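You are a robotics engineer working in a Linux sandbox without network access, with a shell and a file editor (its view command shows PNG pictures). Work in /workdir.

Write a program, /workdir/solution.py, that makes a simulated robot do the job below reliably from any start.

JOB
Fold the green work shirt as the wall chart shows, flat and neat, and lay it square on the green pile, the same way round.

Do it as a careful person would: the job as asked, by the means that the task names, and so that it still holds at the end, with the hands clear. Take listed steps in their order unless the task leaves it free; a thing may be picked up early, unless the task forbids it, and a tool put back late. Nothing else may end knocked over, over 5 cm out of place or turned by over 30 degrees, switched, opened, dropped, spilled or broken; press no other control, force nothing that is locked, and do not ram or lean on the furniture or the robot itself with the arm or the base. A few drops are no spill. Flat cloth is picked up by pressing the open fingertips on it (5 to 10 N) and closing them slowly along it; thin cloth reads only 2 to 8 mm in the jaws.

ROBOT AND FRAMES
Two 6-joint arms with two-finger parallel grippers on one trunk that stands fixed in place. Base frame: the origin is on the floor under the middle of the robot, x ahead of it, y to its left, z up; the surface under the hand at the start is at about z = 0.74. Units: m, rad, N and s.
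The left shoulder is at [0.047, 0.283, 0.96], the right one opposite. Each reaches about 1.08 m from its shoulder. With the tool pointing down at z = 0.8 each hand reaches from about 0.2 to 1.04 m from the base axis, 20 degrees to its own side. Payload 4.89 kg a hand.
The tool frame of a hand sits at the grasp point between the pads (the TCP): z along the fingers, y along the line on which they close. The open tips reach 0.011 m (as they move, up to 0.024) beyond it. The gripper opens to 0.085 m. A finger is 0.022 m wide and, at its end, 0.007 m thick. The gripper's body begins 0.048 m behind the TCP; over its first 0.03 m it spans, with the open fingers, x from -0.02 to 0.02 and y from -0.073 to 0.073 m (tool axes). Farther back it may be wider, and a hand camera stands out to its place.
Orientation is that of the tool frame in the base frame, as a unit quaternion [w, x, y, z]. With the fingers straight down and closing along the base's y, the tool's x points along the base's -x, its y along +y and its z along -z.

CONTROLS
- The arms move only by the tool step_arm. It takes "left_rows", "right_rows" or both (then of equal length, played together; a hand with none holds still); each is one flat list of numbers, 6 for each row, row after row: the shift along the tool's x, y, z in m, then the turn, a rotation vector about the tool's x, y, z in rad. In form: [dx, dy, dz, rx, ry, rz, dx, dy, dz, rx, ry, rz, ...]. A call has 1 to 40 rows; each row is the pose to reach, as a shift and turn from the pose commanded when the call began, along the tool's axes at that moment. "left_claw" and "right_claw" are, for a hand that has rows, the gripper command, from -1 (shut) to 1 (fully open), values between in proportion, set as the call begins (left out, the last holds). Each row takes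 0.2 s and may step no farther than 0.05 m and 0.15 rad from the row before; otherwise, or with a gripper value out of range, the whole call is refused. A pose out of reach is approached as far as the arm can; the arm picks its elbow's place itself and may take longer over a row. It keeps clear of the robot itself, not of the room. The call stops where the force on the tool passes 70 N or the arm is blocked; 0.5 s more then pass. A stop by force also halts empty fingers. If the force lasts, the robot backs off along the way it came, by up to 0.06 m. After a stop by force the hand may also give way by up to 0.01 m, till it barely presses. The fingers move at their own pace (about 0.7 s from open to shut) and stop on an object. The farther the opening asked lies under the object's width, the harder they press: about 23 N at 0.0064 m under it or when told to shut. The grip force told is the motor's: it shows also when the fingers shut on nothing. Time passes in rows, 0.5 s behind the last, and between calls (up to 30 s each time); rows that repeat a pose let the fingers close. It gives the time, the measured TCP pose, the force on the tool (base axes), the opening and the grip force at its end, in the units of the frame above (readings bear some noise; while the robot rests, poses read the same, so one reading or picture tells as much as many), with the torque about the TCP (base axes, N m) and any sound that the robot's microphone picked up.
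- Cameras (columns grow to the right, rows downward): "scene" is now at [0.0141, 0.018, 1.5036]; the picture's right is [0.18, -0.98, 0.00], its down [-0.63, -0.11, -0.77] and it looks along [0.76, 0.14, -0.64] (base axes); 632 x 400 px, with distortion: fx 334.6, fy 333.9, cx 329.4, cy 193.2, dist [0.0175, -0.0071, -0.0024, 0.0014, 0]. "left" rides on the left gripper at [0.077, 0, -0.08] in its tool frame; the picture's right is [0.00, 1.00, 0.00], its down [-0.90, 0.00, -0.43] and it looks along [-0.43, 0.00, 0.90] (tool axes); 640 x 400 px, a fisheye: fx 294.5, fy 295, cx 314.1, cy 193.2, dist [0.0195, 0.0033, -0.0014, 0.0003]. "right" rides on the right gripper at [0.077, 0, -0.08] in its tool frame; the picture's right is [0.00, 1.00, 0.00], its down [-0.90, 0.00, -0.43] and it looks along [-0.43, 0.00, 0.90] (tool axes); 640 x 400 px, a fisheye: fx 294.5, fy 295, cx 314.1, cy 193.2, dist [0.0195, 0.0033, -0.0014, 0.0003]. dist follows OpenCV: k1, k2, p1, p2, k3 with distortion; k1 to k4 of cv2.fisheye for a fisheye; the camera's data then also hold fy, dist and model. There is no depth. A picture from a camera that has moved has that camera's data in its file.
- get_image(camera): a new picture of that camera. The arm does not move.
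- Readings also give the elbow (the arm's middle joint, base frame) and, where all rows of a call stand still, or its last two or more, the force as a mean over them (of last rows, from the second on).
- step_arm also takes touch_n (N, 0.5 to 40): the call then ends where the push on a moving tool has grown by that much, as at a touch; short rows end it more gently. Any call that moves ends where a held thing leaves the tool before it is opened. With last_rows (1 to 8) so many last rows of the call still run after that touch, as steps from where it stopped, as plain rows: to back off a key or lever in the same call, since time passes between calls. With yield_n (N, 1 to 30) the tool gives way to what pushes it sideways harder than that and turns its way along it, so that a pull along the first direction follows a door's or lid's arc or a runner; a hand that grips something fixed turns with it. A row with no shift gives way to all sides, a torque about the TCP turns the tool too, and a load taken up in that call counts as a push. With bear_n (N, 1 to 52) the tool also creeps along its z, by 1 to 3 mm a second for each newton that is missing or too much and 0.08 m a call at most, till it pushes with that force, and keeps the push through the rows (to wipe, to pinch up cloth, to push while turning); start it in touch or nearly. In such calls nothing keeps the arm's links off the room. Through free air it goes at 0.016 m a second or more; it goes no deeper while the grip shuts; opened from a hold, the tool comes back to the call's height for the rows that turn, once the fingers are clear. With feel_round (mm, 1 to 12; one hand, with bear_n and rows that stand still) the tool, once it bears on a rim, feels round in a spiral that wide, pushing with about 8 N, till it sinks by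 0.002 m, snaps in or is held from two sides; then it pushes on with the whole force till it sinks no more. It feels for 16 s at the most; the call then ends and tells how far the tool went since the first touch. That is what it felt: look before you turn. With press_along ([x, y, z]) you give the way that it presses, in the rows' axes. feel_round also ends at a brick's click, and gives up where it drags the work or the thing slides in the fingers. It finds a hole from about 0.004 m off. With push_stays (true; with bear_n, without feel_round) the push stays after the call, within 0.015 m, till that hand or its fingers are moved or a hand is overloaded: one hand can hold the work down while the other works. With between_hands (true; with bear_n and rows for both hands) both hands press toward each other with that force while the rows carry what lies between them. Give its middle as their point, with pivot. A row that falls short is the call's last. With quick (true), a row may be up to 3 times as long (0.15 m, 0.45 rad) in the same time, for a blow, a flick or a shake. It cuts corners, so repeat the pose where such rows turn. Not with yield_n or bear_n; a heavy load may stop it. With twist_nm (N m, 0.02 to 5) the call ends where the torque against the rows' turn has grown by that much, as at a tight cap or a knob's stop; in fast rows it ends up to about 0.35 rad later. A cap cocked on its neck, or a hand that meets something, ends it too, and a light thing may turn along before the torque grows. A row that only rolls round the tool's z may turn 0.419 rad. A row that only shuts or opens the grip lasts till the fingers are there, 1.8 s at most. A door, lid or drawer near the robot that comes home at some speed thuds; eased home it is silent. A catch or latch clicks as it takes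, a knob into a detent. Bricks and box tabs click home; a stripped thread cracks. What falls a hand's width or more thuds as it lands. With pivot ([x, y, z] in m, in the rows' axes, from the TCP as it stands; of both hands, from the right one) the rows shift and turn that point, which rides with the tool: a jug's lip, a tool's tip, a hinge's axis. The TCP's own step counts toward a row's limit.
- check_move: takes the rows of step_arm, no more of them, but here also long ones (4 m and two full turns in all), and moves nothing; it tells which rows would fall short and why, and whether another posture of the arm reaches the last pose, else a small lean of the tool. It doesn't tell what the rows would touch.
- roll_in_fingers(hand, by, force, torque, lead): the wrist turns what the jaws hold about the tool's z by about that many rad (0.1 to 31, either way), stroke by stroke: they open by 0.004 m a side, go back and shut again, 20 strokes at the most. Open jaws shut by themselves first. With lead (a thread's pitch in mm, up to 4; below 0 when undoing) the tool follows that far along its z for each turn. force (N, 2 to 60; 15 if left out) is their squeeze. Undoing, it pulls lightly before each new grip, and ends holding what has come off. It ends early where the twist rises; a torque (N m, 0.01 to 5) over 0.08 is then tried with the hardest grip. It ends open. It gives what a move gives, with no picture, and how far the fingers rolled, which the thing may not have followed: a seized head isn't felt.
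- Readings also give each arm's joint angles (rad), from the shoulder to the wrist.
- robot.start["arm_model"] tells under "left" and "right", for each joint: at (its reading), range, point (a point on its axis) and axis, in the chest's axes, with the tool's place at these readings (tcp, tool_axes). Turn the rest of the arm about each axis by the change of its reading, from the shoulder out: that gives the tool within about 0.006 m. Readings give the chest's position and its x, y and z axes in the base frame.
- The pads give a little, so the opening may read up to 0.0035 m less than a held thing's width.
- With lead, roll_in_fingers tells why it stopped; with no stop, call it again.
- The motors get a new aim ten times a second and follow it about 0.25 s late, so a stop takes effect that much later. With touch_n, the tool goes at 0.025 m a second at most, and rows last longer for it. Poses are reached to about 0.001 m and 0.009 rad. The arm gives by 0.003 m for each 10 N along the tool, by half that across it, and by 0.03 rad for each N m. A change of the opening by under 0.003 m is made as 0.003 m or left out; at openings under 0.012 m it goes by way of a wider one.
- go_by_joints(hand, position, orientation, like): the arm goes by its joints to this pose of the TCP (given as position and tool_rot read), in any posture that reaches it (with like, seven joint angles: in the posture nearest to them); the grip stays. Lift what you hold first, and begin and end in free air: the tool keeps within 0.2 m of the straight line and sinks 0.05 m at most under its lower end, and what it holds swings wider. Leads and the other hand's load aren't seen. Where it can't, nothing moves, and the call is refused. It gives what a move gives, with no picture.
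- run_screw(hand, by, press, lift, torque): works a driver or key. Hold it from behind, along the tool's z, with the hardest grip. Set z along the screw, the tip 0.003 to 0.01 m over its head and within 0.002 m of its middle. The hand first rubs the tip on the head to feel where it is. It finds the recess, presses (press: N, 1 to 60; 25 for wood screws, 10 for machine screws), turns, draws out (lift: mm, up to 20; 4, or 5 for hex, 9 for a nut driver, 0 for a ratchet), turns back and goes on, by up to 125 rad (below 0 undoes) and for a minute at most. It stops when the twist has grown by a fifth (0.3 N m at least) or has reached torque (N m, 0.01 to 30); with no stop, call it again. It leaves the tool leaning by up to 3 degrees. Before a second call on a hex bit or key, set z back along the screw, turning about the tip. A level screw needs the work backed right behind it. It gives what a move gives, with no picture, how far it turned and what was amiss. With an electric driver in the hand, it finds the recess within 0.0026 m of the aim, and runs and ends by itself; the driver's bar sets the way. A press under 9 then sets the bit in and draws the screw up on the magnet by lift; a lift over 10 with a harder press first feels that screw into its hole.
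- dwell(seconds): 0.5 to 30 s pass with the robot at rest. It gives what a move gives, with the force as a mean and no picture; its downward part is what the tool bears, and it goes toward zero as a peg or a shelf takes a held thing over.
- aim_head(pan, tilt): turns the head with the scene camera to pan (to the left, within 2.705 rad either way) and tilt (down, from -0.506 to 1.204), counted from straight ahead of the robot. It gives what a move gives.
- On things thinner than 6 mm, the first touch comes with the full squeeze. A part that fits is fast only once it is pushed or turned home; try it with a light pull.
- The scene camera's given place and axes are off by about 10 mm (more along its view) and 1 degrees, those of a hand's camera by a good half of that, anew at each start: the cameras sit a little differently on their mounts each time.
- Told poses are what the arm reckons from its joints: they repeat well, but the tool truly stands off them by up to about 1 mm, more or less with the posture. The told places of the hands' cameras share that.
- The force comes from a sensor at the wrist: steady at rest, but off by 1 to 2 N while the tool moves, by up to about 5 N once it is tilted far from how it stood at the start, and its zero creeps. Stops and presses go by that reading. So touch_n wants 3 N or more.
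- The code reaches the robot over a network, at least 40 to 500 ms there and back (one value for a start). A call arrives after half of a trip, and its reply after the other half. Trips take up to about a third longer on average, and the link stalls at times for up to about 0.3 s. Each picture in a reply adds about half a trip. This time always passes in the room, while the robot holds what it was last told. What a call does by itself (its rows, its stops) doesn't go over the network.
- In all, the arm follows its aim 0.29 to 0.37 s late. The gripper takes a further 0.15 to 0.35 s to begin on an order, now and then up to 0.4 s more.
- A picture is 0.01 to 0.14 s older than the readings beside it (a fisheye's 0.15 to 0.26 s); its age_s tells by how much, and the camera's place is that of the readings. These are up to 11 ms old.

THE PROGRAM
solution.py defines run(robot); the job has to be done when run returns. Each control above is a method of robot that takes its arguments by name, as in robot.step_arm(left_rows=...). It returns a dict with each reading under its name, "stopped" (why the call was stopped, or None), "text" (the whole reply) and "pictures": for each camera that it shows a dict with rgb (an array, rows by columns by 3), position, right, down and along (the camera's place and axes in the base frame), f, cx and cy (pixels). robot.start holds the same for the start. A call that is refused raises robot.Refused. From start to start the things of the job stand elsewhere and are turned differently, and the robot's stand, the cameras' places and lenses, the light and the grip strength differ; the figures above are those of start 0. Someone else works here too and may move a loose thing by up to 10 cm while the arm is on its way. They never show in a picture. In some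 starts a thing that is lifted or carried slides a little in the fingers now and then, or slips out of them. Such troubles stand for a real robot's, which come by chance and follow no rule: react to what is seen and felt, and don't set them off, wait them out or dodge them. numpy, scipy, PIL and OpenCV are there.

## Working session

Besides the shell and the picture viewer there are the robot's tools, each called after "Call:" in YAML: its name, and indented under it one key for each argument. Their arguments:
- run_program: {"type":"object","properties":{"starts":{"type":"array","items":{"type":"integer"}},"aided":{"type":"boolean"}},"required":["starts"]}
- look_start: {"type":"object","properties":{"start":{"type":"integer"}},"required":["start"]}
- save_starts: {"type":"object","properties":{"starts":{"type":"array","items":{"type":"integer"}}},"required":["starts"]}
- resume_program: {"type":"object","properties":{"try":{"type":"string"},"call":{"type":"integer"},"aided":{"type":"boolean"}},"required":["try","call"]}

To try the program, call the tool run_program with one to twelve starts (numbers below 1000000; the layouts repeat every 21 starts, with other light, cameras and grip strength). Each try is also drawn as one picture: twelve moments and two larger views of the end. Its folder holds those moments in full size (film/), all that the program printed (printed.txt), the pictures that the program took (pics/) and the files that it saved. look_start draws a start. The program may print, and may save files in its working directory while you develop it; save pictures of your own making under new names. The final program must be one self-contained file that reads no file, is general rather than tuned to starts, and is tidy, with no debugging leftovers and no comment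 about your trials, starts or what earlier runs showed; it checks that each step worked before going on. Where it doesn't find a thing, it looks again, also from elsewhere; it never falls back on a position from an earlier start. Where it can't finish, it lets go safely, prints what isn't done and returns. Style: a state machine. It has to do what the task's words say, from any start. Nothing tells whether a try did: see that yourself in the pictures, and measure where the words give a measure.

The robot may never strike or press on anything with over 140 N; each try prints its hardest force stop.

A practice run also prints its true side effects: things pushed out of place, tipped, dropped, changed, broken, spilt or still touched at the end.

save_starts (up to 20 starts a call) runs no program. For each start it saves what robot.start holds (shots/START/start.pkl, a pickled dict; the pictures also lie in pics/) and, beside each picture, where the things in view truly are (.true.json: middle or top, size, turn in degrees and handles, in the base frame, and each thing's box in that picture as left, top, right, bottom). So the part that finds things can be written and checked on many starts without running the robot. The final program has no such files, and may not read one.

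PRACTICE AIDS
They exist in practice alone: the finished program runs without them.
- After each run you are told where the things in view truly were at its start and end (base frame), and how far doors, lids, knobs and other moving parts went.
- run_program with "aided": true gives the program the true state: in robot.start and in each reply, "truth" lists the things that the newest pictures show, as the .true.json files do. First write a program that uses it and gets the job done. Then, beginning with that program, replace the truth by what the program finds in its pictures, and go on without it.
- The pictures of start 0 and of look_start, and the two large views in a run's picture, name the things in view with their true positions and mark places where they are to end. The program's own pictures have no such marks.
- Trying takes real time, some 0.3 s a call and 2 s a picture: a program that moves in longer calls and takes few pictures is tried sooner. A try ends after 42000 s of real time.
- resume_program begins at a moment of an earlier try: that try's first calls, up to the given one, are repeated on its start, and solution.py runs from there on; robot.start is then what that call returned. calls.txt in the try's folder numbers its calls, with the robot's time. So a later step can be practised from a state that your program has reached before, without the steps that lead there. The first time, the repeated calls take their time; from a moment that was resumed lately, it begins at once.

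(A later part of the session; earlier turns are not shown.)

```bash
cd /workdir; sed -n 420,670p src/s4_states.py
```

```text
        arms.move([at(0.0, 0.16), at(-0.02, 0.07), at(-0.02, -0.002)], 0.35, opening=FULL_OPENING)
        self.room.pile = pile.following(Print(pile.gear.middle + travel * way, pile.gear.height, pile.gear.spin))
        arms.move([at(distance, -0.002) for distance in np.linspace(0, travel, 2 + int(travel / 0.06))], 0.1)
        arms.move([at(travel - 0.02, 0.004), at(travel - 0.03, 0.16)], 0.25, opening=FULL_OPENING)

    def fetch_pile(self):
        if self.pile_home is None:
            self.pile_home = self.room.pile.middle
        self.slide_pile(self.shift_into_reach(), 0.0)
        return self.measure_packet

    def turn_over(self):
        """Lifted by shoulders and hem together, the packet is laid on the pile chest up, its fold first."""
        arms, pile, packet = self.arms, self.room.pile, self.packet
        bite = np.clip(2 * self.fold_to_shoulders - HEM_TO_SHOULDER + SH_OVERLAP, 0.06, 0.09)
        opening, hanging = min(bite + 0.002, FULL_OPENING), self.fold_to_shoulders - bite
        start, half = packet.at(hanging + opening / 2 - packet.length / 2, 0.0), packet.width / 2 - SH_INSET
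        grips = {hand: Aim(above(start - SIDE[hand] * half * packet.across, 0.005), packet.angle + QUARTER,
                           -0.1 * packet.along, level=True) for hand in HANDS}
        hold, angle = Hold(self.room, 2 * half + TURN_SLACK, -np.pi, -np.pi), packet.angle + 3 * QUARTER
        down = [hold.at(pile.at(FOLD_LANDS + hanging - back, 0.0), pile.gear.height + height,
                        pile.angle + QUARTER - TURN_SKEW, -lean * pile.along) for back, height, lean in TURN_PATH]
        over = start - 0.26 * packet.along
        lift = [hold.at(start - 0.03 * packet.along, 0.12, angle), hold.at(over, 0.39, angle),
                hold.at((over + pile.at(-0.18, 0.0)) / 2, 0.4, (angle + pile.angle + QUARTER) / 2), down[0]]
        arms.pinch(grips, [lift[1], down[0], down[-1]], opening)
        arms.move(lift, 0.3, rest=2)
        arms.move(down[1:], 0.2)
        arms.plan_stroke((np.r_[(bite + TURN_STROKE[0]) * pile.along, -TURN_STROKE[1]], 0.0))
        return self.draw_collar

    def print_on_pile(self):
        """The print of the shirt that lies on the pile, and the views of it."""
        pile, views = self.room.pile, self.look_at_pile()
        gear = find_print(views, cells(pile.middle - 0.3, pile.middle + 0.3), pile.gear.height + 0.02)
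        expect(gear and gear.spin is not None, 'the chest does not lie flat on top')
        return gear, views

    def draw_collar(self):
        """Set on the neck, the fingertips slide it over the pile's collar; the fold rolls along and gives the full length."""
        arms, pile, (gear, _) = self.arms, self.room.pile, self.print_on_pile()
        along = heading(gear.angle_near(pile.angle))
        neck = gear.middle + PRINT_TO_NECK * along
        shift = np.clip(pile.local(pile.gear.middle + PRINT_TO_NECK * pile.along) - pile.local(neck), [0.0, -0.02], [0.06, 0.02])
        if shift[0] > 0.008:
            spot = Aim(above(neck - NECK_INSET * along, pile.gear.height + 0.008), pile.angle, level=True)
            arms.set_down({RIGHT: spot}, opening=NECK_OPENING)
            arms.press([RIGHT], NECK_FORCE, 6, pile.at(shift[0] + NECK_EXTRA, shift[1]) - pile.middle)
        return self.smooth_chest

    def smooth_chest(self):
        """The fold is springy where the sides lie doubled, so it is patted flat there."""
        pile = self.room.pile
        self.arms.pat([{RIGHT: Aim(above(pile.at(along, 0.0), pile.gear.height + 0.02), pile.angle, level=True)}
                       for along in MIDDLE_PATS])
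        self.arms.pat([{hand: Aim(above(pile.at(along, aside * SIDE[hand]), pile.gear.height + 0.017),
                                  pile.angle - SIDE[hand] * QUARTER, level=True) for hand in HANDS} for along, aside in PATS])
        return self.check

    def look_at_pile(self):
        middle = self.room.pile.middle
        return self.look({LEFT: middle + [-0.05, 0.3], RIGHT: middle})

    def check(self):
        """The print must lie flat and in the middle on top of the pile, and no cloth may hang out."""
        pile, (gear, views) = self.room.pile, self.print_on_pile()
        grid = cells(pile.middle - 0.3, pile.middle + 0.3)
        on_table = (grid[..., 0] > self.room.front + 0.025) & (grid[..., 1] > self.room.wall + 0.025)
        out = footprint(views, grid, gear.height) & on_table & ~pile.covers(grid, 0.025)
        expect(abs(pile.local(gear.middle) - pile.local(pile.gear.middle)).max() < 0.04 and out.sum() * CELL ** 2 < 0.0015,
               'the shirt does not lie square on the pile')
        pile.gear, self.done, self.after_return = gear, True, None
        return self.return_pile

    def pile_is_away(self):
        return self.pile_home is not None and norm(self.pile_home - self.room.pile.middle) > 0.025

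    def return_pile(self):
        """If the pile has been slid, it goes back to its place."""
        if not self.pile_is_away():
            return self.after_return
        self.slide_pile(self.pile_home - self.room.pile.middle, 0.5)
        self.find_pile_again(self.look_at_pile())
        return self.return_pile

    # -- when something goes wrong

    def recovery(self, state, problem):
        """The state to go on with after a problem."""
        arms, held = self.arms, [hand for hand in HANDS if self.arms.holds(hand)]
        arms.strokes.clear()
        if state == self.survey or self.failures > MOST_FAILURES + 2:
            return None
        if self.failures > MOST_FAILURES or state == self.clear_up:
            return self.give_up
        if state in (self.make_room, self.fetch_pile, self.turn_over):
            state = self.measure_packet
        if state in (self.draw_collar, self.smooth_chest):
            state = self.check
        if isinstance(problem, Missed) and arms.misses <= 2 or not isinstance(problem, Unlike) and not arms.shut and state in (
                self.fold_second_side, self.fold_hem_up, self.measure_packet, self.check, self.return_pile):
            return state
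        arms.misses = 0
        if state == self.return_pile:
            return None
        if arms.state['time'] > MOST_TIME:
            return self.give_up
        if state == self.check or self.pile_is_away():
            self.after_return = self.take_packet if state == self.check else self.take_any
            return self.clear_up
        if not held or state in (self.take_heap, self.take_any, self.take_second_corner):
            self.shirt_at = self.middle_of_strip()
            return self.take_any
        if RIGHT in held and state in (self.hang_by_hem, self.swap_hands, self.fold_hem_up):
            return self.hand_over
        if state != self.lay_diagonal or self.keeper not in held:
            self.keeper = held[0]
        return self.take_tail

    def aside(self, hand):
        """A stop that takes a hand out of the other's way."""
        return {hand: Aim(above((0.5, self.middle_of_strip()[1] + 0.42 * SIDE[hand]), 0.42), -SIDE[hand] * QUARTER)}

    def hang_from(self, hand):
        """The other hand lets go, and the shirt is hung from this one alone."""
        arms, middle = self.arms, self.middle_of_strip()
        arms.let_go([OTHER[hand]], [self.aside(OTHER[hand])])
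        arms.move([{hand: arms.here(hand).shifted(0, 0, max(0.3 - arms.height(hand), 0))}, self.hung(hand)], 0.4, rest=2)

    def hung(self, hand):
        return {hand: Aim(above(self.middle_of_strip() + [0.0, 0.04 * SIDE[hand]], 0.82), -SIDE[hand] * QUARTER)}

    def put_down(self, hand):
        """Lay the shirt down in the free strip, the held point at its near left."""
        self.hang_from(hand)
        middle = self.shirt_at = self.middle_of_strip()
        self.arms.move([{hand: Aim(above(middle + shift, height), -SIDE[hand] * QUARTER)}
                        for shift, height in (((0.15, -0.02), 0.75), ((0.1, 0.0), 0.3), ((-0.18, 0.1), 0.03))], LAY_SPEED)

    def hand_over(self):
        """The right hand lays its hem corner down for the left hand to take."""
        self.put_down(RIGHT)
        return self.take_any

    def take_any(self):
        """Begin afresh: the left hand takes the shirt by the tip that points its way."""
        shape, front = self.inspect(), self.room.front
        tip, inward = shape.tip(lambda points: points @ heading(0.87 * np.pi) - (points[:, 0] < max(front + 0.015, 0.25)), 0.03)
        self.arms.move([self.aside(RIGHT)])
        self.arms.pinch({LEFT: self.spot(tip, inward, CORNER_INSET, 0.005, near=-1.0)},
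                        [self.hung(LEFT), {LEFT: self.hem_hold().at(self.middle_of_strip(), 0.7)[LEFT]}])
        self.keeper = LEFT
        return self.take_tail

    def take_packet(self):
        """Begin afresh with a badly folded shirt that lies on or next to the pile."""
        chest = self.room.pile.at(0.04, 0.03)
        self.arms.move([self.aside(LEFT)])
        self.arms.pinch({RIGHT: self.spot(chest, vec(0.0, 1.0), 0.0, self.room.pile.gear.height + 0.012)}, [self.hung(RIGHT)])
        self.keeper = RIGHT
        return self.take_tail

    def take_tail(self):
        """What hangs lowest from one hand is a hem corner or a sleeve: it is trailed out on the table."""
        arms, hand = self.arms, self.keeper
        expect(arms.state['time'] < MOST_TIME, 'the shirt does not come open')
        self.hang_from(hand)
        length = self.hanging(arms.position[hand], GREEN).max(initial=0.4)
        start = vec(max(self.room.front + 0.04, 0.36), self.middle_of_strip()[1] - 0.04 * SIDE[hand])
        end = start + [0.34, 0.17 * SIDE[hand]]
        arms.move([{hand: Aim(above(start, min(length + 0.03, 0.8)), -SIDE[hand] * QUARTER)}], 0.35)
        arms.move([{hand: Aim(above(end, length - 0.27), -SIDE[hand] * QUARTER)}], LAY_SPEED)
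        return self.pinch_tail

    def pinch_tail(self):
        """The free hand takes the tail. After two rounds the hands hold a hem corner and the opposite sleeve."""
        arms, hand, kept = self.arms, OTHER[self.keeper], self.arms.place(self.keeper)
        way = unit(vec(-2.0, SIDE[hand]))
        tip, inward = Shape(self.look({hand: kept + 0.33 * way}), self.room).tip(lambda points: points @ way)
        long = arms.height(self.keeper) > 0.39
        arms.pinch({hand: self.spot(tip, inward, CORNER_INSET, 0.004, near=-SIDE[hand])},
                   [self.doubled_hold()[1] if long else self.hung(hand)])
        self.keeper = hand
        return self.lay_diagonal if long else self.take_tail

    def lay_diagonal(self):
        self.lay_doubled(0.68)
        return self.take_collar

    def take_collar(self):
        """With the diagonal laid down, the tip on the near right is the collar, if the left hand has the hem."""
        arms = self.arms
        shape = Shape(self.look({RIGHT: arms.place(LEFT) + [-0.22, -0.5]}), self.room)
        tip, inward = shape.tip(lambda points: points @ heading(-0.886 * np.pi))
        arms.pinch({RIGHT: self.spot(tip, inward, CORNER_INSET, 0.004, near=1.0)}, [self.doubled_hold()[1]])
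        return self.lay_half_folded

    def swap_hands(self):
        """The chest faces the robot: the hem is laid down lengthwise, so that the hands can change corners."""
        hold, middle = self.hem_hold(), self.middle_of_strip()
        self.shirt_at = middle = vec(max(self.room.front + 0.29, 0.56), middle[1])
        self.arms.move([hold.at(middle + [0.0, -0.05], 0.7, 0.0)], 0.3)
        self.arms.move([hold.at(middle + [0.0, aside], height, 0.0) for aside, height in ((-0.07, 0.24), (0.15, 0.03))], LAY_SPEED)
        return self.take_hem

    def take_hem(self):
        shape = self.inspect()
        self.arms.pinch({hand: self.spot(*shape.tip(lambda points: points @ vec(-0.6 * SIDE[hand], 1.0)), CORNER_INSET,
                                         near=-1.0 if hand == LEFT else 4.0) for hand in HANDS},
                        [self.hem_hold().at(self.middle_of_strip(), 0.7)])
        return self.hang_by_hem

    def clear_up(self):
        """Set down what is held and take the hands away."""
        for hand in HANDS:
            if self.arms.holds(hand) and self.arms.height(hand) > 0.1:
                self.put_down(hand)
                break
        self.arms.let_go(HANDS)
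        return self.return_pile

    def give_up(self):
        self.after_return = None
        return self.clear_up


TAB = (0.015, 0.008, -0.1, 0.036)
MOST_FAILURES, MOST_TIME = 6, 600
FIRST_RISE, STRIP_WIDTH, SIDE_LOSS, HEM_LEAN = 0.052, 0.265, {LEFT: 0.005, RIGHT: 0.035}, 0.75
HEM_GRIP, HEM_TRAVEL, HEM_H, HEM_SPREAD, HEM_STROKE = (0.028, 0.0225, 0.055), 0.52, 0.032, 0.023, ((0.045, 0.011, 0.3), (0.07, 0.003, 0.0))
HEM_LIFT, HEM_DRAWS = 0.27, 0.11
SH_INSET, SH_OVERLAP, HEM_TO_SHOULDER, TURN_SKEW = 0.028, 0.04, 0.664, 0.04
PRINT_TO_NECK, NECK_INSET, NECK_OPENING, NECK_FORCE, NECK_EXTRA = 0.2, 0.018, 0.07, 5.0, 0.004
TURN_PATH = ((0.345, 0.326, 0.0), (0.275, 0.28, 0.0), (0.183, 0.22, 0.1), (0.097, 0.15, 0.3), (0.035, 0.08, 0.55), (0.0, 0.036, 0.7))
TURN_SLACK, FOLD_LANDS, TURN_STROKE = 0.005, -0.183, (0.006, 0.012)
MIDDLE_PATS = (-0.03, -0.085, -0.13)
PATS, PAT_FORCE = ((-0.03, 0.11), (-0.095, 0.118), (-0.12, 0.09), (-0.125, 0.118)), 10.0


def run(robot):
    job = Job(robot)
    job.run(job.survey)
```

```bash
cd /workdir; cat src/s1_geom.py; cat src/variants.py; cat src/s9_debug.py
```

```text
"""Fold the green work shirt as the wall chart shows and lay it square on the green pile."""
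import itertools

import cv2
import numpy as np
from scipy.optimize import least_squares
from scipy.spatial.transform import Rotation

LEFT, RIGHT = 'left', 'right'
HANDS = (LEFT, RIGHT)
SIDE = {LEFT: 1.0, RIGHT: -1.0}
OTHER = {LEFT: RIGHT, RIGHT: LEFT}
TABLE = 0.74

# The shirt, measured from its hem and its middle line, and its folded size.
PRINT_AT, COLLAR_AT = 0.479, 0.665
FOLDED_WIDTH, FOLDED_LENGTH, COLLAR_TO_FOLD = 0.286, 0.36, 0.07


class Trouble(Exception):
    """A move or a grip did not come out as it should."""


class Missed(Trouble):
    """A pinch caught too little of the cloth."""


class Unlike(Exception):
    """The shirt does not lie as the next step needs it."""


def expect(condition, otherwise):
    if not condition:
        raise Unlike(otherwise)


# ---------------------------------------------------------------- geometry

def vec(*values):
    return np.array(values, float)


def norm(v):
    return float(np.linalg.norm(v))


def unit(v):
    return np.asarray(v, float) / (norm(v) + 1e-12)


def heading(angle):
    return vec(np.cos(angle), np.sin(angle))


def angle_of(v):
    return float(np.arctan2(v[1], v[0]))


def left_of(v):
    return vec(-v[1], v[0])


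def wrap(angle, period=2 * np.pi):
    return (angle + period / 2) % period - period / 2


def above(xy, height):
    """The point that lies a given height over a place on the table."""
    return vec(xy[0], xy[1], TABLE + height)


def turn(rotation_vector):
    return Rotation.from_rotvec(rotation_vector).as_matrix()


def turn_between(a, b):
    return Rotation.from_matrix(a.T @ b).as_rotvec()


def tool_frame(yaw, lean=(0.0, 0.0)):
    """Fingers down, turned by yaw, then leant so that they point along the level vector lean (rad)."""
    lean = np.asarray(lean, float)
    axis = np.stack([lean[..., 1], -lean[..., 0], 0 * lean[..., 0]], -1)
    c, s = np.cos(yaw), np.sin(yaw)
    return turn(axis) @ np.array([[-c, -s, 0], [-s, c, 0], [0, 0, -1]])


# ---------------------------------------------------------------- the arms

UPPER_ARM, FOREARM, WRIST, TOOL, WRIST_OFFSET = 0.425, 0.392, 0.100, 0.242, 0.134
FINGERTIP = 0.023
STRETCH = 0.806
BALL_RADII = vec(0.075, 0.075, 0.06, 0.06, 0.065, 0.065, 0.05, 0.045, 0.045, 0.05, 0.05, 0.05, 0.05,
                 0.05, 0.045, 0.042, 0.04, 0.024, 0.024, 0.027, 0.012)
HUB_BALL = 12


def arm_base(hand):
    return vec(0.06, 0.42 * SIDE[hand], 0.96)


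def span(hand, point):
    """Level distance of a point from the arm's base."""
    return norm(np.asarray(point)[:2] - arm_base(hand)[:2])


def farthest_x(hand, y, radius):
    """The largest x at this y that lies within a radius of the arm's base."""
    base = arm_base(hand)
    return base[0] + np.sqrt(max(radius ** 2 - (y - base[1]) ** 2, 0.0))


def arm_shape(hand, tip, frames):
    """For several tool frames at one fingertip place: balls that cover the arm, its stretch and two wrist angles."""
    s, base, up = SIDE[hand], arm_base(hand), vec(0, 0, 1)
    x, y, z = frames[:, :, 0], frames[:, :, 1], frames[:, :, 2]
    position = tip - FINGERTIP * z
    hub = position - TOOL * z
    w = hub - base
    r = np.sqrt(np.maximum(w[:, 0] ** 2 + w[:, 1] ** 2 - WRIST_OFFSET ** 2, 1e-6))
    azimuth = np.arctan2(w[:, 1], w[:, 0]) + s * np.arctan2(WRIST_OFFSET, r)
    out = np.stack([np.cos(azimuth), np.sin(azimuth), 0 * r], 1)
    inner = s * np.stack([out[:, 1], -out[:, 0], 0 * r], 1)
    pitch = np.arctan2((z * out).sum(1), -z[:, 2])
    link = out * np.cos(pitch)[:, None] + up * np.sin(pitch)[:, None]
    a, b = r - WRIST * np.cos(pitch), w[:, 2] - WRIST * np.sin(pitch)
    stretch = np.hypot(a, b)
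    bend = np.arccos(np.clip((stretch ** 2 - UPPER_ARM ** 2 - FOREARM ** 2) / (2 * UPPER_ARM * FOREARM), -1, 1))
    lift = np.arctan2(a, b) - np.arctan2(FOREARM * np.sin(bend), UPPER_ARM + FOREARM * np.cos(bend))
    elbow = base + UPPER_ARM * (out * np.sin(lift)[:, None] + up * np.cos(lift)[:, None])
    knuckle = hub - WRIST * link
    wrist = knuckle - WRIST_OFFSET * inner
    sideways = (z * inner).sum(1)
    roll = np.arctan2(-(x * np.cross(z, link)).sum(1), -(x * link).sum(1))
    balls = [base + 0 * inner] + [base + 0.137 * inner + t * (elbow - base) for t in (0, 0.3, 0.65, 1)]
    balls += [elbow + t * (wrist - elbow) for t in (0, 0.25, 0.5, 0.75, 1)]
    balls += [(wrist + knuckle) / 2, knuckle, hub - 0.02 * z, hub + 0.04 * z]
    balls += [position - d * z for d in (0.15, 0.11, 0.075)]
    balls += [position - 0.055 * z + d * y for d in (-0.04, 0.04)]
    balls += [position + 0.085 * x - 0.09 * z, position - 0.01 * z]
    return np.stack(balls, 1), stretch, sideways, roll


class Room:
    """The table's edges, the walls and the strip that is free to work on."""

    def __init__(self):
        self.front, self.back, self.wall = 0.0, 2.0, -2.0
        self.left, self.tall, self.pile = 2.0, 2.0, None

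    def right(self):
        return float(self.pile.corners()[:, 1].max())

    def ground(self, point, margin=0.035):
        """Height over the table of what lies at or close to a place."""
        return self.pile.gear.height if self.pile.covers(point[:2], margin) else 0.0

    def clearance(self, points):
        """Distance of points from the table, what stands on it, the walls and the robot's own stand."""
        x, y, z = points[..., 0], points[..., 1], points[..., 2]
        floor = TABLE + 0.025 * (y > self.left - 0.02)
        if self.pile:
            floor = floor + self.pile.gear.height * self.pile.covers(points[..., :2], 0.02)
        sign = np.stack([self.tall - y, self.front + 0.4 - x, z - TABLE - 0.23])
        stand = np.stack([x - 0.17, z - 0.8])
        return np.min([z - floor, self.back - x, y - self.wall, np.hypot(x, y) - 0.1,
                       np.linalg.norm(np.maximum(sign, 0), axis=0),
                       np.linalg.norm(np.maximum(stand, 0), axis=0)], axis=0)
COMMON=dict(LAX=('width','one side in','first side','on top','on the pile','shoulders do'),END_ON=('check','measure_packet','fold_hem_up','fold_second_side','smooth_first_side'),STOP_AT=300,UNTIL=('take_any','take_tail'),BEGIN=None,SCAN=True,CLOSE=(),FORCE=None,SEE=())
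B=dict(FOLD_LANDS=-0.197)
C=dict(HEM_TRAVEL=0.507)
V={66:{},71:B,72:C,78:{**B,**C},63:{},64:B,65:C,68:{**B,**C}}


# ================================================================ practice only
import time as _time, pickle as _pickle, base64 as _b64
_LOG = open('log.txt', 'w')
_T0 = _time.time()
_NOW = {'state': 'start', 'n': 0}
exec(_VARIANTS)


def log(*a):
    print(*a, file=_LOG, flush=True)


def _r(v, k=3):
    return np.round(np.asarray(v, float), k).tolist()


class Logged:
    def __init__(self, robot):
        self.r, self.start, self.Refused, self.last = robot, robot.start, robot.Refused, None
        self.note('start', robot.start, {})

    def note(self, name, r, k):
        extra = {a: b for a, b in k.items() if not a.endswith('_rows')}
        rows = max([len(b) // 6 for a, b in k.items() if a.endswith('_rows')] + [0])
        log(f"#{_NOW['n']} {_NOW['state']} {name} rows={rows} {extra} t={r.get('time')} wall={_time.time() - _T0:.0f} stopped={r.get('stopped')}")
        if name == 'step_arm':
            for h in HANDS:
                if h + '_rows' in k:
                    log('    ', h, _r(r[h + '_position'], 4), 'F', _r(r[h + '_wrist_force'], 1), 'w', r[h + '_gripper_width'])
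        for t in r.get('truth') or []:
            if t['name'] == 'green work shirt' and t != self.last or 'folded green' in t['name'] and (name == 'start' or _NOW['state'] in ('measure_packet', 'return_pile') and name == 'get_image' and k['camera'] == 'right'):
                if t['name'] == 'green work shirt':
                    self.last = t
                log('     T', {a: b for a, b in t.items() if a != 'box'})

    def __getattr__(self, name):
        def call(**k):
            try:
                r = getattr(self.r, name)(**k)
            except self.Refused as e:
                log('REFUSED', name, e)
                raise
            _NOW['n'] += 1
            self.note(name, r, k)
            return r
        return call


def expect(condition, otherwise):
    if not condition:
        log('UNLIKE', otherwise)
        if not any(k in otherwise for k in LAX):
            raise Unlike(otherwise)


def _freeze(o):
    if isinstance(o, View):
        return ('__obj__', 'View', {'wood': _freeze(np.array(o.wood))})
    if type(o).__name__ in ('Box', 'Print', 'Room', 'Arms', 'Eyes', 'Job'):
        return ('__obj__', type(o).__name__, {k: _freeze(v) for k, v in vars(o).items() if k not in ('robot', 'room') and not callable(v)})
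    if type(o) is dict:
        return {k: _freeze(v) for k, v in o.items() if k not in ('pictures', 'truth', 'text', 'arm_model')}
    if type(o) in (tuple, list):
        return [_freeze(v) for v in o]
    if isinstance(o, np.ndarray):
        return ('__arr__', o.tolist())
    if isinstance(o, np.generic):
        return o.item()
    return o


def _thaw(o):
    if isinstance(o, tuple) and o and o[0] == '__obj__':
        x = globals()[o[1]].__new__(globals()[o[1]])
        x.__dict__.update({k: _thaw(v) for k, v in o[2].items()})
        return x
    if isinstance(o, tuple) and o and o[0] == '__arr__':
        return np.array(o[1])
    if type(o) in (tuple, list):
        return [_thaw(v) for v in o]
    if type(o) is dict:
        return {k: _thaw(v) for k, v in o.items()}
    return o


def _wrap_state(name):
    f = getattr(Job, name)

    def g(self):
        _NOW['state'] = name
        log('=====', name, self.arms.state['time'])
        with open('states.txt', 'a') as out:
            print(repr((_NOW['n'], name, _freeze(self), _freeze(self.room))), file=out)
        if self.arms.state['time'] > STOP_AT or name in UNTIL and _NOW.get('begun'):
            print('stopped before', name)
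            return None
        _NOW['begun'] = True
        if FORCE == 'tail' and name == 'lay_half_folded' and not _NOW.get('forced'):
            _NOW['forced'] = 1
            raise Unlike('forced')
        try:
            return f(self)
        except (Trouble, Unlike) as e:
            if isinstance(e, Unlike) and name in END_ON and self.viewpoint == 2:
                print('ended in', name, e)
                return None
            raise
        except Exception as e:
            import traceback
            log(traceback.format_exc())
            print('crash', repr(e))
            return None
    g.__name__ = name
    setattr(Job, name, g)


_look, _move, _pinch, _stretch = Job.look, Arms.move, Arms.pinch, Arms.stretch
_LATE = ('smooth_first_side', 'fold_second_side', 'fold_hem_up', 'make_room', 'turn_over')


def _closeups(self, at, d=0.14):
    stop = {h: vantage(h, at + [0.0, d * SIDE[h]], -SIDE[h] * QUARTER, 0.24) for h in HANDS if span(h, at + [0.0, d * SIDE[h]]) < 0.95}
    back = {h: self.arms.here(h) for h in stop}
    _move(self.arms, [stop], rest=2)
    for h in stop:
        self.robot.get_image(camera=h)
    if len(stop) == 2:
        _move(self.arms, [back])


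def _scan(self):
    pile = self.room.pile
    base = vantage(RIGHT, pile.middle, pile.angle + QUARTER, 0.33)
    for d, e in ((-0.06, 0.02), (0.0, -0.04), (0.06, 0.02)):
        _move(self.arms, [{RIGHT: base.shifted(*(d * pile.along + e * pile.across), 0)}], rest=2, opening=FULL_OPENING)
        log('     scan')
        self.robot.get_image(camera=RIGHT)


def _look2(self, targets, inward=0.0):
    views = _look(self, targets, inward)
    if _NOW['state'] in _LATE + ('check', 'measure_packet', 'draw_collar'):
        self.robot.get_image(camera='scene')
    if _NOW['state'] == 'check' and SCAN:
        _scan(self)
    if _NOW['state'] in CLOSE and _NOW.get('closed') != _NOW['state']:
        _NOW['closed'] = _NOW['state']
        _closeups(self, self.room.pile.middle if _NOW['state'] == 'check' else self.shirt_at)
    return views


def _move2(self, stops, *a, **k):
    _move(self, stops, *a, **k)
    if len(self.shut) and _NOW['state'] in ('hang_by_hem', 'lay_face_down', 'lay_diagonal', 'swap_hands') + _LATE:
        self.robot.get_image(camera='scene')
        if _NOW['state'] in SEE:
            for h in HANDS:
                self.robot.get_image(camera=h)


_pat = Arms.pat


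def _pat2(self, stops):
    self.robot.get_image(camera='scene')
    _pat(self, stops)


Arms.pat = _pat2


def _pinch2(self, spots, *a, **k):
    log('     pinch', {h: (_r(a.position), round(float(a.yaw), 2)) for h, a in spots.items()})
    _pinch(self, spots, *a, **k)
    if _NOW['state'] in SEE:
        for h in spots:
            self.robot.get_image(camera=h)


def _stretch2(self, most):
    r = _stretch(self, most)
    log('     stretch', round(r, 4))
    return r


_hanging = Job.hanging


def _hanging2(self, top, kind):
    d = _hanging(self, top, kind)
    log('     hanging', kind, len(d), _r(np.percentile(d, [0, 50, 100])) if len(d) else None)
    if FORCE == 'swap' and kind == PALE and not _NOW.get('forced'):
        _NOW['forced'] = 1
        return np.full(100, PRINT_AT)
    return d


Job.hanging = _hanging2
Job.look, Arms.move, Arms.pinch, Arms.stretch = _look2, _move2, _pinch2, _stretch2
exec(_EXTRA)
for _n in [n for n, f in vars(Job).items() if n in STATES or n.startswith('x_')]:
    _wrap_state(_n)


def run(robot):
    globals().update(COMMON)
    if RESUME:
        _NOW['n'], name, job, room = RESUME
        job, room, robot = _thaw(job), _thaw(room), Logged(robot)
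        job.robot = job.arms.robot = job.eyes.robot = robot
        job.room = job.arms.room = room
        job.after_return = None
        for v in job.eyes.first.values():
            v.wood = np.array(v.wood)
        job.run(getattr(job, BEGIN or name))
        return
    at = next((t['centre'][:2] for t in robot.start.get('truth') or [] if t['name'] == 'green work shirt'), [9, 9])
    key = next((k for k in VARIANTS if norm(vec(*k) - at) < 0.004), None)
    globals().update(VARIANTS.get(key, {}))
    log('variant', VARIANTS.get(key))
    job = Job(Logged(robot))
    job.run(job.survey)
```

```bash
cd /workdir; cat src/s2_vision.py
```

```text
# ---------------------------------------------------------------- seeing

CELL = 0.0025
UNSEEN, BARE, GREEN, PALE, THING = range(5)
CLOTH_HEIGHT = 0.005


def cells(low, high, cell=CELL):
    """A grid of places on the table; the first index runs along x."""
    ranges = (np.arange(a, b, cell, dtype='f4') for a, b in zip(low, high))
    return np.stack(np.meshgrid(*ranges, indexing='ij'), -1)


def disc(radius):
    return cv2.getStructuringElement(cv2.MORPH_ELLIPSE, (2 * radius + 1, 2 * radius + 1))


def opened(mask, radius):
    return cv2.morphologyEx(mask.astype('u1'), cv2.MORPH_OPEN, disc(radius)) > 0


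def closed(mask, radius):
    return cv2.morphologyEx(mask.astype('u1'), cv2.MORPH_CLOSE, disc(radius)) > 0


def grown(mask, radius):
    return cv2.dilate(mask.astype('u1'), disc(radius)) > 0


def blobs(mask, least):
    """The connected parts of a mask that have at least so many cells, the largest first."""
    _, labels, stats, _ = cv2.connectedComponentsWithStats(mask.astype('u1'))
    sizes = stats[1:, cv2.CC_STAT_AREA]
    return [labels == 1 + i for i in np.argsort(-sizes) if sizes[i] >= least]


def border(mask):
    """The cells along the outer border of a mask's largest part, in order."""
    contours, _ = cv2.findContours(mask.astype('u1'), cv2.RETR_EXTERNAL, cv2.CHAIN_APPROX_NONE)
    return max(contours, key=cv2.contourArea)[:, 0]


def filled(mask):
    return cv2.fillPoly(np.zeros(mask.shape, 'u1'), [border(mask)], 1) > 0


class Box:
    """A rectangle on the table: its middle, the way its length points, its size, and any print on it."""

    def __init__(self, middle, angle, length, width, gear=None):
        self.middle, self.angle, self.length, self.width = np.asarray(middle, float), angle, length, width
        self.gear = gear
        self.along = heading(angle)
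        self.across = left_of(self.along)

    def at(self, along, across):
        return self.middle + along * self.along + across * self.across

    def local(self, points):
        return (points - self.middle) @ np.array([self.along, self.across]).T

    def covers(self, points, margin=0.0):
        local = abs(self.local(points))
        return (local[..., 0] < self.length / 2 + margin) & (local[..., 1] < self.width / 2 + margin)

    def corners(self):
        return np.array([self.at(a * self.length / 2, b * self.width / 2) for a in (-1, 1) for b in (-1, 1)])

    def following(self, gear):
        """This box, moved as its print has moved."""
        angle = self.angle + gear.angle_near(self.gear.spin) - self.gear.spin
        middle = Box(gear.middle, angle, 0.0, 0.0).at(*-self.local(self.gear.middle))
        return Box(middle, angle, self.length, self.width, gear)


class View:
    """A picture whose pixels are sorted into bare wood, green cloth and pale print."""

    def __init__(self, camera, picture, mount, wood=None):
        self.camera, self.picture = camera, picture
        self.remount(mount)
        red, green, blue = cv2.split(np.log(cv2.GaussianBlur(picture['rgb'], (0, 0), 0.8).astype('f4') + 2))
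        self.light, tint = green, np.dstack([red - green, green - blue, green])
        if wood is None:
            samples = self.sample(tint, cells((0.5, -0.4), (0.9, 0.2), 0.01), 0.0).reshape(-1, 3)
            wood = np.median(samples[(samples[:, 0] > 0) & (samples[:, 2] > 4)], axis=0)
        self.wood = wood
        redder, yellower, lighter = cv2.split(tint - wood.astype('f4'))
        by_fingers = np.arange(len(green))[:, None] > picture['cy'] + 20
        self.kinds = np.select([(redder < -0.26) & (yellower > -0.25) & (green > 2.5),
                                (abs(redder - 0.035) < 0.105) & (abs(yellower - 0.03) < 0.25) & (lighter > -0.75),
                                (redder < -0.07) & (yellower > -0.42) & (lighter > -0.35),
                                by_fingers & (lighter < -0.5)],
                               [GREEN, BARE, PALE, UNSEEN], THING).astype('u1')
        self.kinds[(self.kinds == PALE) & grown(opened(self.kinds == BARE, 1), 2)] = THING

    def pose(self, mount):
        """The camera's place and axes, given by how much it is shifted and turned on its mount."""
        axes = np.array([self.picture[name] for name in ('right', 'down', 'along')])
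        return self.picture['position'] + mount[:3] @ axes, turn(mount[3:]) @ axes

    def remount(self, mount):
        self.place, self.axes = self.pose(mount)

    def pixels(self, points):
        lens, k = self.picture, np.asarray(self.picture['dist'], 'f4')
        x, y, z = np.moveaxis((points - self.place.astype('f4')) @ self.axes.T.astype('f4'), -1, 0)
        if lens['model'] == 'fisheye':
            r = np.sqrt(x * x + y * y) + 1e-9
            angle = np.arctan2(r, z)
            t, seen = angle * angle, angle < 1.05
            scale = angle * (1 + t * (k[0] + t * (k[1] + t * (k[2] + t * k[3])))) / r
            u, v = x * scale, y * scale
        else:
            x, y = x / np.maximum(z, 1e-3), y / np.maximum(z, 1e-3)
            t = x * x + y * y
            scale, seen = 1 + t * (k[0] + t * (k[1] + t * k[4])), (z > 0) & (t < 2.2)
            u = x * scale + 2 * k[2] * x * y + k[3] * (t + 2 * x * x)
            v = y * scale + 2 * k[3] * x * y + k[2] * (t + 2 * y * y)
        return (np.where(seen, u * lens['f'] + lens['cx'], -9).astype('f4'),
                np.where(seen, v * lens['fy'] + lens['cy'], -9).astype('f4'))

    def sample(self, image, grid, height):
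        """What an image of this view shows at a grid's places, at a height over the table."""
        u, v = self.pixels(np.dstack([grid, np.full(grid.shape[:2], TABLE + height, 'f4')]))
        return cv2.remap(image, u, v, cv2.INTER_NEAREST if image.dtype == np.uint8 else cv2.INTER_LINEAR)

    def lifted(self, points, height, to):
        """Where the lines of sight to points at one height pass another height."""
        over = self.place[2] - TABLE
        return self.place[:2] + (points - self.place[:2]) * ((over - to) / (over - height))

    def plan(self, grid, height):
        return self.sample(self.kinds, grid, height)


class Eyes:
    """Takes views, with what is known about each camera's mount and colour cast."""

    def __init__(self, robot):
        self.robot = robot
        self.mounts = {camera: np.zeros(6) for camera in robot.start['pictures']}
        self.first = {camera: View(camera, picture, self.mounts[camera])
                      for camera, picture in robot.start['pictures'].items()}

    def view(self, camera):
        picture = self.robot.get_image(camera=camera)['pictures'][camera]
        return View(camera, picture, self.mounts[camera], self.first[camera].wood)


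def grain(view, grid):
    """The wood's grain as a view shows it, and where it shows any."""
    steep = np.linalg.norm(grid - view.place[:2], axis=2) < 1.25 * (view.place[2] - TABLE)
    valid = (~grown(~closed(view.plan(grid, 0.0) == BARE, 1), 4) & steep).astype('f4')
    light = view.sample(view.light, grid, 0.0) * valid

    def mean(sigma):
        return cv2.GaussianBlur(light, (0, 0), sigma) / (cv2.GaussianBlur(valid, (0, 0), sigma) + 1e-6)
    return np.clip(mean(1.0) - mean(5.0), -0.03, 0.03) * valid, valid


def grain_matches(first, second, reach, half=24):
    """Patches of grain that two views share: (cell, shift in cells, weight matrix) for each."""
    (a, a_valid), (b, b_valid) = first, second
    shared = cv2.blur(a_valid * b_valid, (2 * half, 2 * half))
    rim = half + reach
    for i, j in itertools.product(range(rim, a.shape[0] - rim, 28), range(rim, a.shape[1] - rim, 28)):
        if shared[i, j] < 0.85:
            continue
        score = cv2.matchTemplate(b[i - rim:i + rim, j - rim:j + rim], a[i - half:i + half, j - half:j + half],
                                  cv2.TM_CCOEFF_NORMED)
        p, q = np.unravel_index(score.argmax(), score.shape)
        if score[p, q] < 0.45 or min(p, q) < 1 or max(p, q) > 2 * reach - 1:
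            continue
        s = score[p - 1:p + 2, q - 1:q + 2].astype(float)
        mixed = (s[0, 2] + s[2, 0] - s[0, 0] - s[2, 2]) / 4
        bend = np.array([[2 * s[1, 1] - s[0, 1] - s[2, 1], mixed], [mixed, 2 * s[1, 1] - s[1, 0] - s[1, 2]]])
        if np.linalg.eigvalsh(bend)[0] > 0.003:
            offset = np.linalg.solve(bend, [(s[2, 1] - s[0, 1]) / 2, (s[1, 2] - s[1, 0]) / 2])
            yield (i, j), vec(p, q) - reach + offset, np.linalg.cholesky(bend / (1.1 - s[1, 1])).T


def calibrate(views, mounts):
    """Find how the hand cameras really sit, so that all views agree about the wood's grain."""
    grid = cells((0.15, -0.9), (1.25, 0.65))
    spread = np.tile(np.repeat([0.004, 0.007], 3), 2)
    for reach in (9, 4):
        grains = [grain(view, grid) for view in views]
        matches = [(m, n, grid[cell], grid[cell] + shift * CELL, weight)
                   for m, n in itertools.combinations(range(len(views)), 2)
                   for cell, shift, weight in grain_matches(grains[m], grains[n], reach)]
        if len(matches) < 10:
            return False
        m, n, here, there, weights = (np.array(column) for column in zip(*matches))
        rays = [np.array([views[v].axes @ (above(p, 0.0) - views[v].place) for v, p in zip(which, points)])
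                for which, points in ((m, here), (n, there))]

        def misfit(guess):
            trial = dict(zip(HANDS, (guess * spread).reshape(2, 6)))
            places, axes = (np.array(column) for column in zip(*(v.pose(trial[v.camera]) for v in views)))
            hits = []
            for which, ray in zip((m, n), rays):
                way = np.einsum('ni,nij->nj', ray, axes[which])
                hits.append(places[which, :2] + way[:, :2] * (TABLE - places[which, 2:]) / way[:, 2:])
            return np.r_[np.einsum('nij,nj->ni', weights, (hits[0] - hits[1]) / CELL).ravel() * 2, guess * 0.5]
        guess = np.concatenate([mounts[hand] for hand in HANDS]) / spread
        for loss in ('soft_l1', 'cauchy'):
            guess = least_squares(misfit, guess, loss=loss, max_nfev=25).x
        mounts.update(zip(HANDS, (guess * spread).reshape(2, 6)))
        for view in views:
            view.remount(mounts[view.camera])
    return True


def find_room(views, room):
    """Fill in the table's edges from where bare wood is seen."""
    grid = cells((0.05, -1.3), (1.45, 0.9), 0.005)
    bare = blobs(opened(np.any([view.plan(grid, 0.0) == BARE for view in views], axis=0), 1), 4000)
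    if not bare:
        return False
    x, y = grid[:, 0, 0], grid[0, :, 1]
    rows, columns = x[bare[0].sum(1) > 50], y[bare[0].sum(0) > 12]
    room.front, room.back, room.wall = float(rows[0]), float(rows[-1]) - 0.01, float(columns[0]) + 0.02
    return True


def find_clutter(views, room):
    """Fill in where the other things on the table begin, left of the pile."""
    grid = cells((room.front + 0.025, room.right() + 0.3), (room.front + 0.66, room.right() + 1.1), 0.005)
    plans = np.array([view.plan(grid, 0.003) for view in views])
    bare = opened((plans == BARE).any(0), 1)
    cloth = grown(opened((plans == GREEN).any(0) & ~bare, 2), 6)
    things = blobs(opened(((plans >= PALE).sum(0) >= 2) & ~bare & ~cloth, 1), 10)
    points = np.vstack([grid[thing] for thing in things] + [grid[-1, -1]])
    room.left = float(points[:, 1].min())
    room.tall = max(float(points[points[:, 0] > room.front + 0.42, 1].min()) - 0.02, room.left)


class Print:
    """The gear on a shirt's chest: its middle, its height, and its turn (to within a tooth) if it lies whole."""

    TEETH, FIRST_TOOTH, AREA = 12, -0.166, 0.0085

    def __init__(self, middle, height, spin):
        self.middle, self.height, self.spin = middle, height, spin

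    def angle_near(self, angle):
        return angle + wrap(self.spin - angle, 2 * np.pi / self.TEETH)


def prints_in(view, grid, height, allowed):
    """Pale patches amid green in one view: (merit, middle, gear phase or None) for each."""
    plan = view.plan(grid, height)
    found = []
    for patch in blobs(closed(opened(plan == PALE, 1), 3), 40)[:8]:
        shape = filled(patch)
        middle, area = grid[shape].mean(0), shape.sum() * CELL ** 2
        amid = (plan[grown(shape, 5) & ~grown(shape, 2)] == GREEN).mean()
        if area < 1.6 * Print.AREA and amid > 0.3 and allowed(middle):
            spokes = grid[grown(shape, 2) & (plan == PALE)] - middle
            phase = np.exp(1j * Print.TEETH * np.arctan2(spokes[:, 1], spokes[:, 0])).mean()
            whole = amid > 0.9 and area > 0.65 * Print.AREA and abs(phase) > 0.03
            found.append((area * amid ** 2 * (1 + 3 * whole), middle, phase if whole else None))
    return found


def find_print(views, grid, height, allowed=lambda middle: True):
    """The best print on a grid, located by all the views that show it; None if there is none."""
    seen = [(max(found, key=lambda f: f[0]), view) for view in views
            for found in [prints_in(view, grid, height, allowed)] if found]
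    if not seen:
        return None
    (top, anchor, phase), _ = max(seen, key=lambda s: s[0][0])
    seen = [(f, view) for f, view in seen if f[0] > 0.3 * top and norm(f[1] - anchor) < 0.1]
    weights = np.array([f[0] / top for f, _ in seen])[:, None]

    def sightings(at):
        return np.array([view.lifted(f[1], height, at) for f, view in seen])

    def middle(at):
        return (weights * sightings(at)).sum(0) / weights.sum()
    doubt = 0.012 if phase is None else 0.002
    at = min(np.arange(0.004, 0.15, 0.002),
             key=lambda h: (weights * (sightings(h) - middle(h)) ** 2).sum() / doubt ** 2 + ((h - height) / 0.02) ** 2)
    phases = [f[2] for f, _ in seen if f[2] is not None]
    spin = None if phase is None else np.angle(sum(phases)) / Print.TEETH - Print.FIRST_TOOTH
    return Print(middle(at), float(at), spin)


def footprint(views, grid, height):
    """Where a flat green thing of this height stands: no view sees wood at its foot or at its top."""
    plans = np.array([view.plan(grid, at) for view in views for at in (0.004, height - 0.004)])
    return opened((plans == GREEN).any(0) & ~(plans == BARE).any(0), 2)


def find_pile(views, grid):
    """The pile's top shirt as a box whose length points to the collar, with its print; None if unseen."""
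    gear = find_print(views, grid, 0.04)
    if gear is None or gear.spin is None:
        return None
    grid = cells(gear.middle - 0.3, gear.middle + 0.3)
    stands = footprint(views, grid, gear.height) | (np.linalg.norm(grid - gear.middle, axis=2) < 0.09)

    def fit(box):
        return stands[box.covers(grid, -0.015)].mean() - stands[box.covers(grid, 0.05) & ~box.covers(grid, 0.02)].mean()
    pile = max((Box(gear.middle + 0.027 * heading(angle), angle, FOLDED_LENGTH, FOLDED_WIDTH, gear)
                for angle in map(gear.angle_near, (-0.52, 0.0, 0.52))), key=fit)
    return pile if fit(pile) > 0.6 else None


class Shape:
    """The shirt's outline on the table, merged from several views, without what the pile covers or hides."""

    def __init__(self, views, room):
        pile, grid = room.pile, cells((room.front - 0.04, room.wall), (room.back, room.left + 0.25))
        plans = np.array([view.plan(grid, CLOTH_HEIGHT) for view in views])
        bare, on_pile = (plans == BARE).any(0), pile.covers(grid, 0.025)
        for plan, view in zip(plans, views):
            plan[on_pile | pile.covers(view.lifted(grid, CLOTH_HEIGHT, pile.gear.height), 0.015)] = UNSEEN
        green = opened((plans == GREEN).any(0) & ~bare, 1)
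        pale = (plans == PALE).any(0) & ~bare & grown(green, 12) & (grid[..., 1] < room.left - 0.01)
        parts = blobs(opened(closed(green | pale, 2) & ~bare, 1), 1500)
        if not parts:
            raise Unlike('the shirt is not in sight')
        mask = filled(max(parts, key=lambda part: (part & green).sum()))
        columns, rows = border(mask).T
        self.views, self.grid, self.mask, self.points = views, grid, mask, grid[mask].astype(float)
        self.outline = grid[rows, columns].astype(float)
        self.free = grown(bare, 4)[rows, columns] | (abs(self.outline[:, 0] - room.front) < 0.02)
        self.middle, self.area = self.points.mean(0), len(self.points) * CELL ** 2

    def covers(self, point):
        i, j = np.round((point - self.grid[0, 0]) / CELL).astype(int)
        return 0 <= i < self.mask.shape[0] and 0 <= j < self.mask.shape[1] and bool(self.mask[i, j])

    def find_print(self, height):
        grid = cells(self.points.min(0) - 0.08, self.points.max(0) + 0.08)
        return find_print(self.views, grid, height,
                          lambda middle: np.linalg.norm(self.points - middle, axis=1).min() < 0.02)

    def tip(self, score, reach=0.05):
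        """The free outline point where a score is highest, and the way into the cloth from there."""
        values = np.where(self.free, score(self.outline), -np.inf)
        if not np.isfinite(values.max()):
            raise Unlike('no free edge of the shirt is in sight')
        best = self.outline[values.argmax()]
        point = self.outline[(values > values.max() - 0.003) & (np.linalg.norm(self.outline - best, axis=1) < 0.03)].mean(0)
        return point, unit(self.points[np.linalg.norm(self.points - point, axis=1) < reach].mean(0) - point)

    def profile(self, origin, along, outward, low, high):
        """How far the cloth reaches outward from a line, centimetre by centimetre along it."""
        t, r = (self.outline - origin) @ along, (self.outline - origin) @ outward
        rows = []
        for at in np.arange(low, high, 0.01):
            near = np.flatnonzero(abs(t - at) < 0.005)
            if len(near) and self.free[near[r[near].argmax()]]:
                rows.append((at, r[near].max() + CELL / 2))
        return np.array(rows).reshape(-1, 2)

    def edge(self, origin, along, outward, low, high):
        """The straight line that fits such a profile: (its point abreast of the origin, its direction)."""
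        t, r = self.profile(origin, along, outward, low, high).T
        if len(t) < 6:
            raise Unlike('an edge of the shirt is not in sight')
        i, j = np.triu_indices(len(t), len(t) // 3)
        slope = np.median((r[j] - r[i]) / (t[j] - t[i]))
        return origin + outward * np.median(r - slope * t), unit(along + slope * outward)
```

```bash
cd /workdir/dev; cat sh3.py; python sh3.py 2>&1 | tail -90
```

```text
import sys,re,glob,numpy as np
rows=[]
for pre in sys.argv[1:]:
  for d in sorted(glob.glob(f'/workdir/runs/{pre}*')):
    rec=[]
    for l in open(d+'/log.txt'):
        m=re.match(r'#(\d+) (\S+) (\S+) rows=(\d+) (\{.*\}) t=(\S+) wall=(\d+)',l)
        if m and m[3]=='step_arm': rec.append(dict(k=int(m[1]),st=m[2],arg=m[5],t=float(m[6]),wall=int(m[7]),H={}))
        m=re.match(r'\s+(left|right) (\[.*?\]) F (\[.*?\]) w (\S+)',l)
        if m: rec[-1]['H'][m[1]]=(eval(m[2]),eval(m[3]),float(m[4]))
    for a,b in zip(rec,rec[1:]):
        if 'bear_n' in b['arg'] and 'claw' in b['arg']:
            rows.append((b['st'],round(b['t']-a['t'],1),b['wall']-a['wall'],d[-7:],' '.join(f"{h[0]}: F {a['H'][h][1][2]:4.1f}->{v[1][2]:4.1f} z {a['H'][h][0][2]-.74:.4f} dz {v[0][2]-a['H'][h][0][2]:+.4f} w {a['H'][h][2]:.3f}->{v[2]:.4f} |" for h,v in b['H'].items())))
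for r in sorted(rows): print(*r)
```

```bash
cd /workdir/dev; cat wl2.py; python wl2.py 019_start66 2>&1 | tail -130; nproc; uptime
```

```text
import sys,re,glob,os,numpy as np
def calls(d):
    R=[];t=0;w=0
    for l in open(d+'/log.txt'):
        m=re.match(r'#(\d+) (\S+) (\S+) rows=(\d+) (\{.*\}) t=(\S+) wall=(\d+)',l)
        if not m: continue
        a=m[5]; kind='img' if m[3]=='get_image' else ('shut' if 'claw' in a else 'bear') if 'bear_n' in a else 'touch' if 'touch' in a else 'move'
        tt=None if m[6]=='None' else float(m[6]); R.append((int(m[1]),m[2],kind,int(m[4]),None if tt is None else tt-t,int(m[7])-w)); w=int(m[7]); t=t if tt is None else tt
    return R
if __name__=='__main__':
    R=calls('/workdir/runs/'+sys.argv[1]); st=None
    for k,s,kind,rows,dt,w in R:
        if s!=st: print(); print(s,sum(r[5] for r in R if r[1]==s),end=': '); st=s
        print(f'{kind}{rows or ""}' +(f'[{dt:.1f}s]' if dt else '')+f'={w}',end=' ')
    print(); print({k:sum(r[5] for r in R if r[2]==k) for k in('img','move','shut','bear','touch')})

start 0: move=0 
survey 37: move5[1.9s]=4 img=4 img=3 move9[4.4s]=8 img=4 img=5 move[4.4s]=9 
take_heap 592: move4[1.9s]=4 img=5 img=5 move7[4.1s]=93 bear3[1.7s]=196 shut1[2.2s]=289 
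lay_half_folded 1267: move13[3.8s]=390 touch5[3.8s]=317 touch5[1.8s]=119 move18[4.7s]=441 
take_second_corner 908: move13[4.4s]=443 img=43 move7[3.3s]=207 bear3[1.6s]=73 shut1[3.5s]=142 
hang_by_hem 648: move16[4.4s]=186 img=20 touch5[2.9s]=85 img=18 move6[3.2s]=102 img=17 move19[5.7s]=200 img=20 
take_shoulder 597: move13[4.8s]=154 img=17 move7[3.3s]=100 bear3[1.7s]=62 shut1[3.5s]=264 
lay_face_down 1372: move15[4.1s]=343 img=35 touch5[5.0s]=283 move4[2.8s]=191 img=29 move21[7.0s]=451 img=40 
smooth_first_side 1334: move11[4.6s]=307 img=34 img=53 img=52 move7[4.7s]=210 img=38 shut1[3.4s]=240 move17[4.6s]=358 img=42 
fold_second_side 1149: move19[6.2s]=211 img=2 img=4 img=2 move7[4.8s]=43 bear3[1.7s]=134 shut1[3.3s]=305 move11[3.5s]=396 img=52 
fold_hem_up 1627: move11[5.1s]=337 img=4 img=3 img=3 move9[6.8s]=74 bear3[1.6s]=181 shut1[6.1s]=554 move19[5.0s]=424 img=47 
measure_packet 488: move16[5.4s]=290 img=3 img=4 img=3 
make_room 528: move11[5.6s]=69 bear3[1.7s]=134 shut1[1.9s]=150 move3[1.7s]=141 img=34 
measure_packet 488: move16[5.6s]=158 img=3 img=3 img=2 
fetch_pile 35: move2[3.7s]=5 move15[4.3s]=13 move7[2.4s]=12 move5[2.1s]=5 
measure_packet 488: move14[4.0s]=11 img=4 img=4 img=3 
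turn_over 1616: move9[5.2s]=63 bear3[1.7s]=153 shut1[4.2s]=396 move22[6.4s]=539 img=39 move14[4.6s]=370 img=56 
draw_collar 650: move14[5.4s]=268 img=3 img=3 img=3 move7[5.6s]=116 bear3[1.7s]=120 bear6[2.3s]=137 
smooth_chest 1281: img=32 move6[3.0s]=136 bear1[1.3s]=86 move4[2.0s]=52 bear1[1.3s]=63 move3[1.7s]=86 bear1[1.3s]=97 img=37 move11[4.0s]=132 bear1[1.3s]=86 move4[2.0s]=106 bear1[1.3s]=83 move3[1.7s]=81 bear1[1.3s]=73 move3[1.7s]=75 bear1[1.3s]=56 
check 126: move13[3.7s]=96 img=2 img=3 img=3 move8[4.9s]=6 img=3 move3[2.3s]=4 img=3 move3[2.5s]=4 img=2 
return_pile 88: move6[3.1s]=5 move7[3.4s]=7 move7[2.5s]=53 move5[1.5s]=10 move2[2.4s]=3 move8[2.7s]=5 img=3 img=2 
{'img': 858, 'move': 8607, 'shut': 2340, 'bear': 1734, 'touch': 804}
2
 01:31:19 up 1 day, 54 min,  0 users,  load average: 0.08, 0.09, 0.03
```

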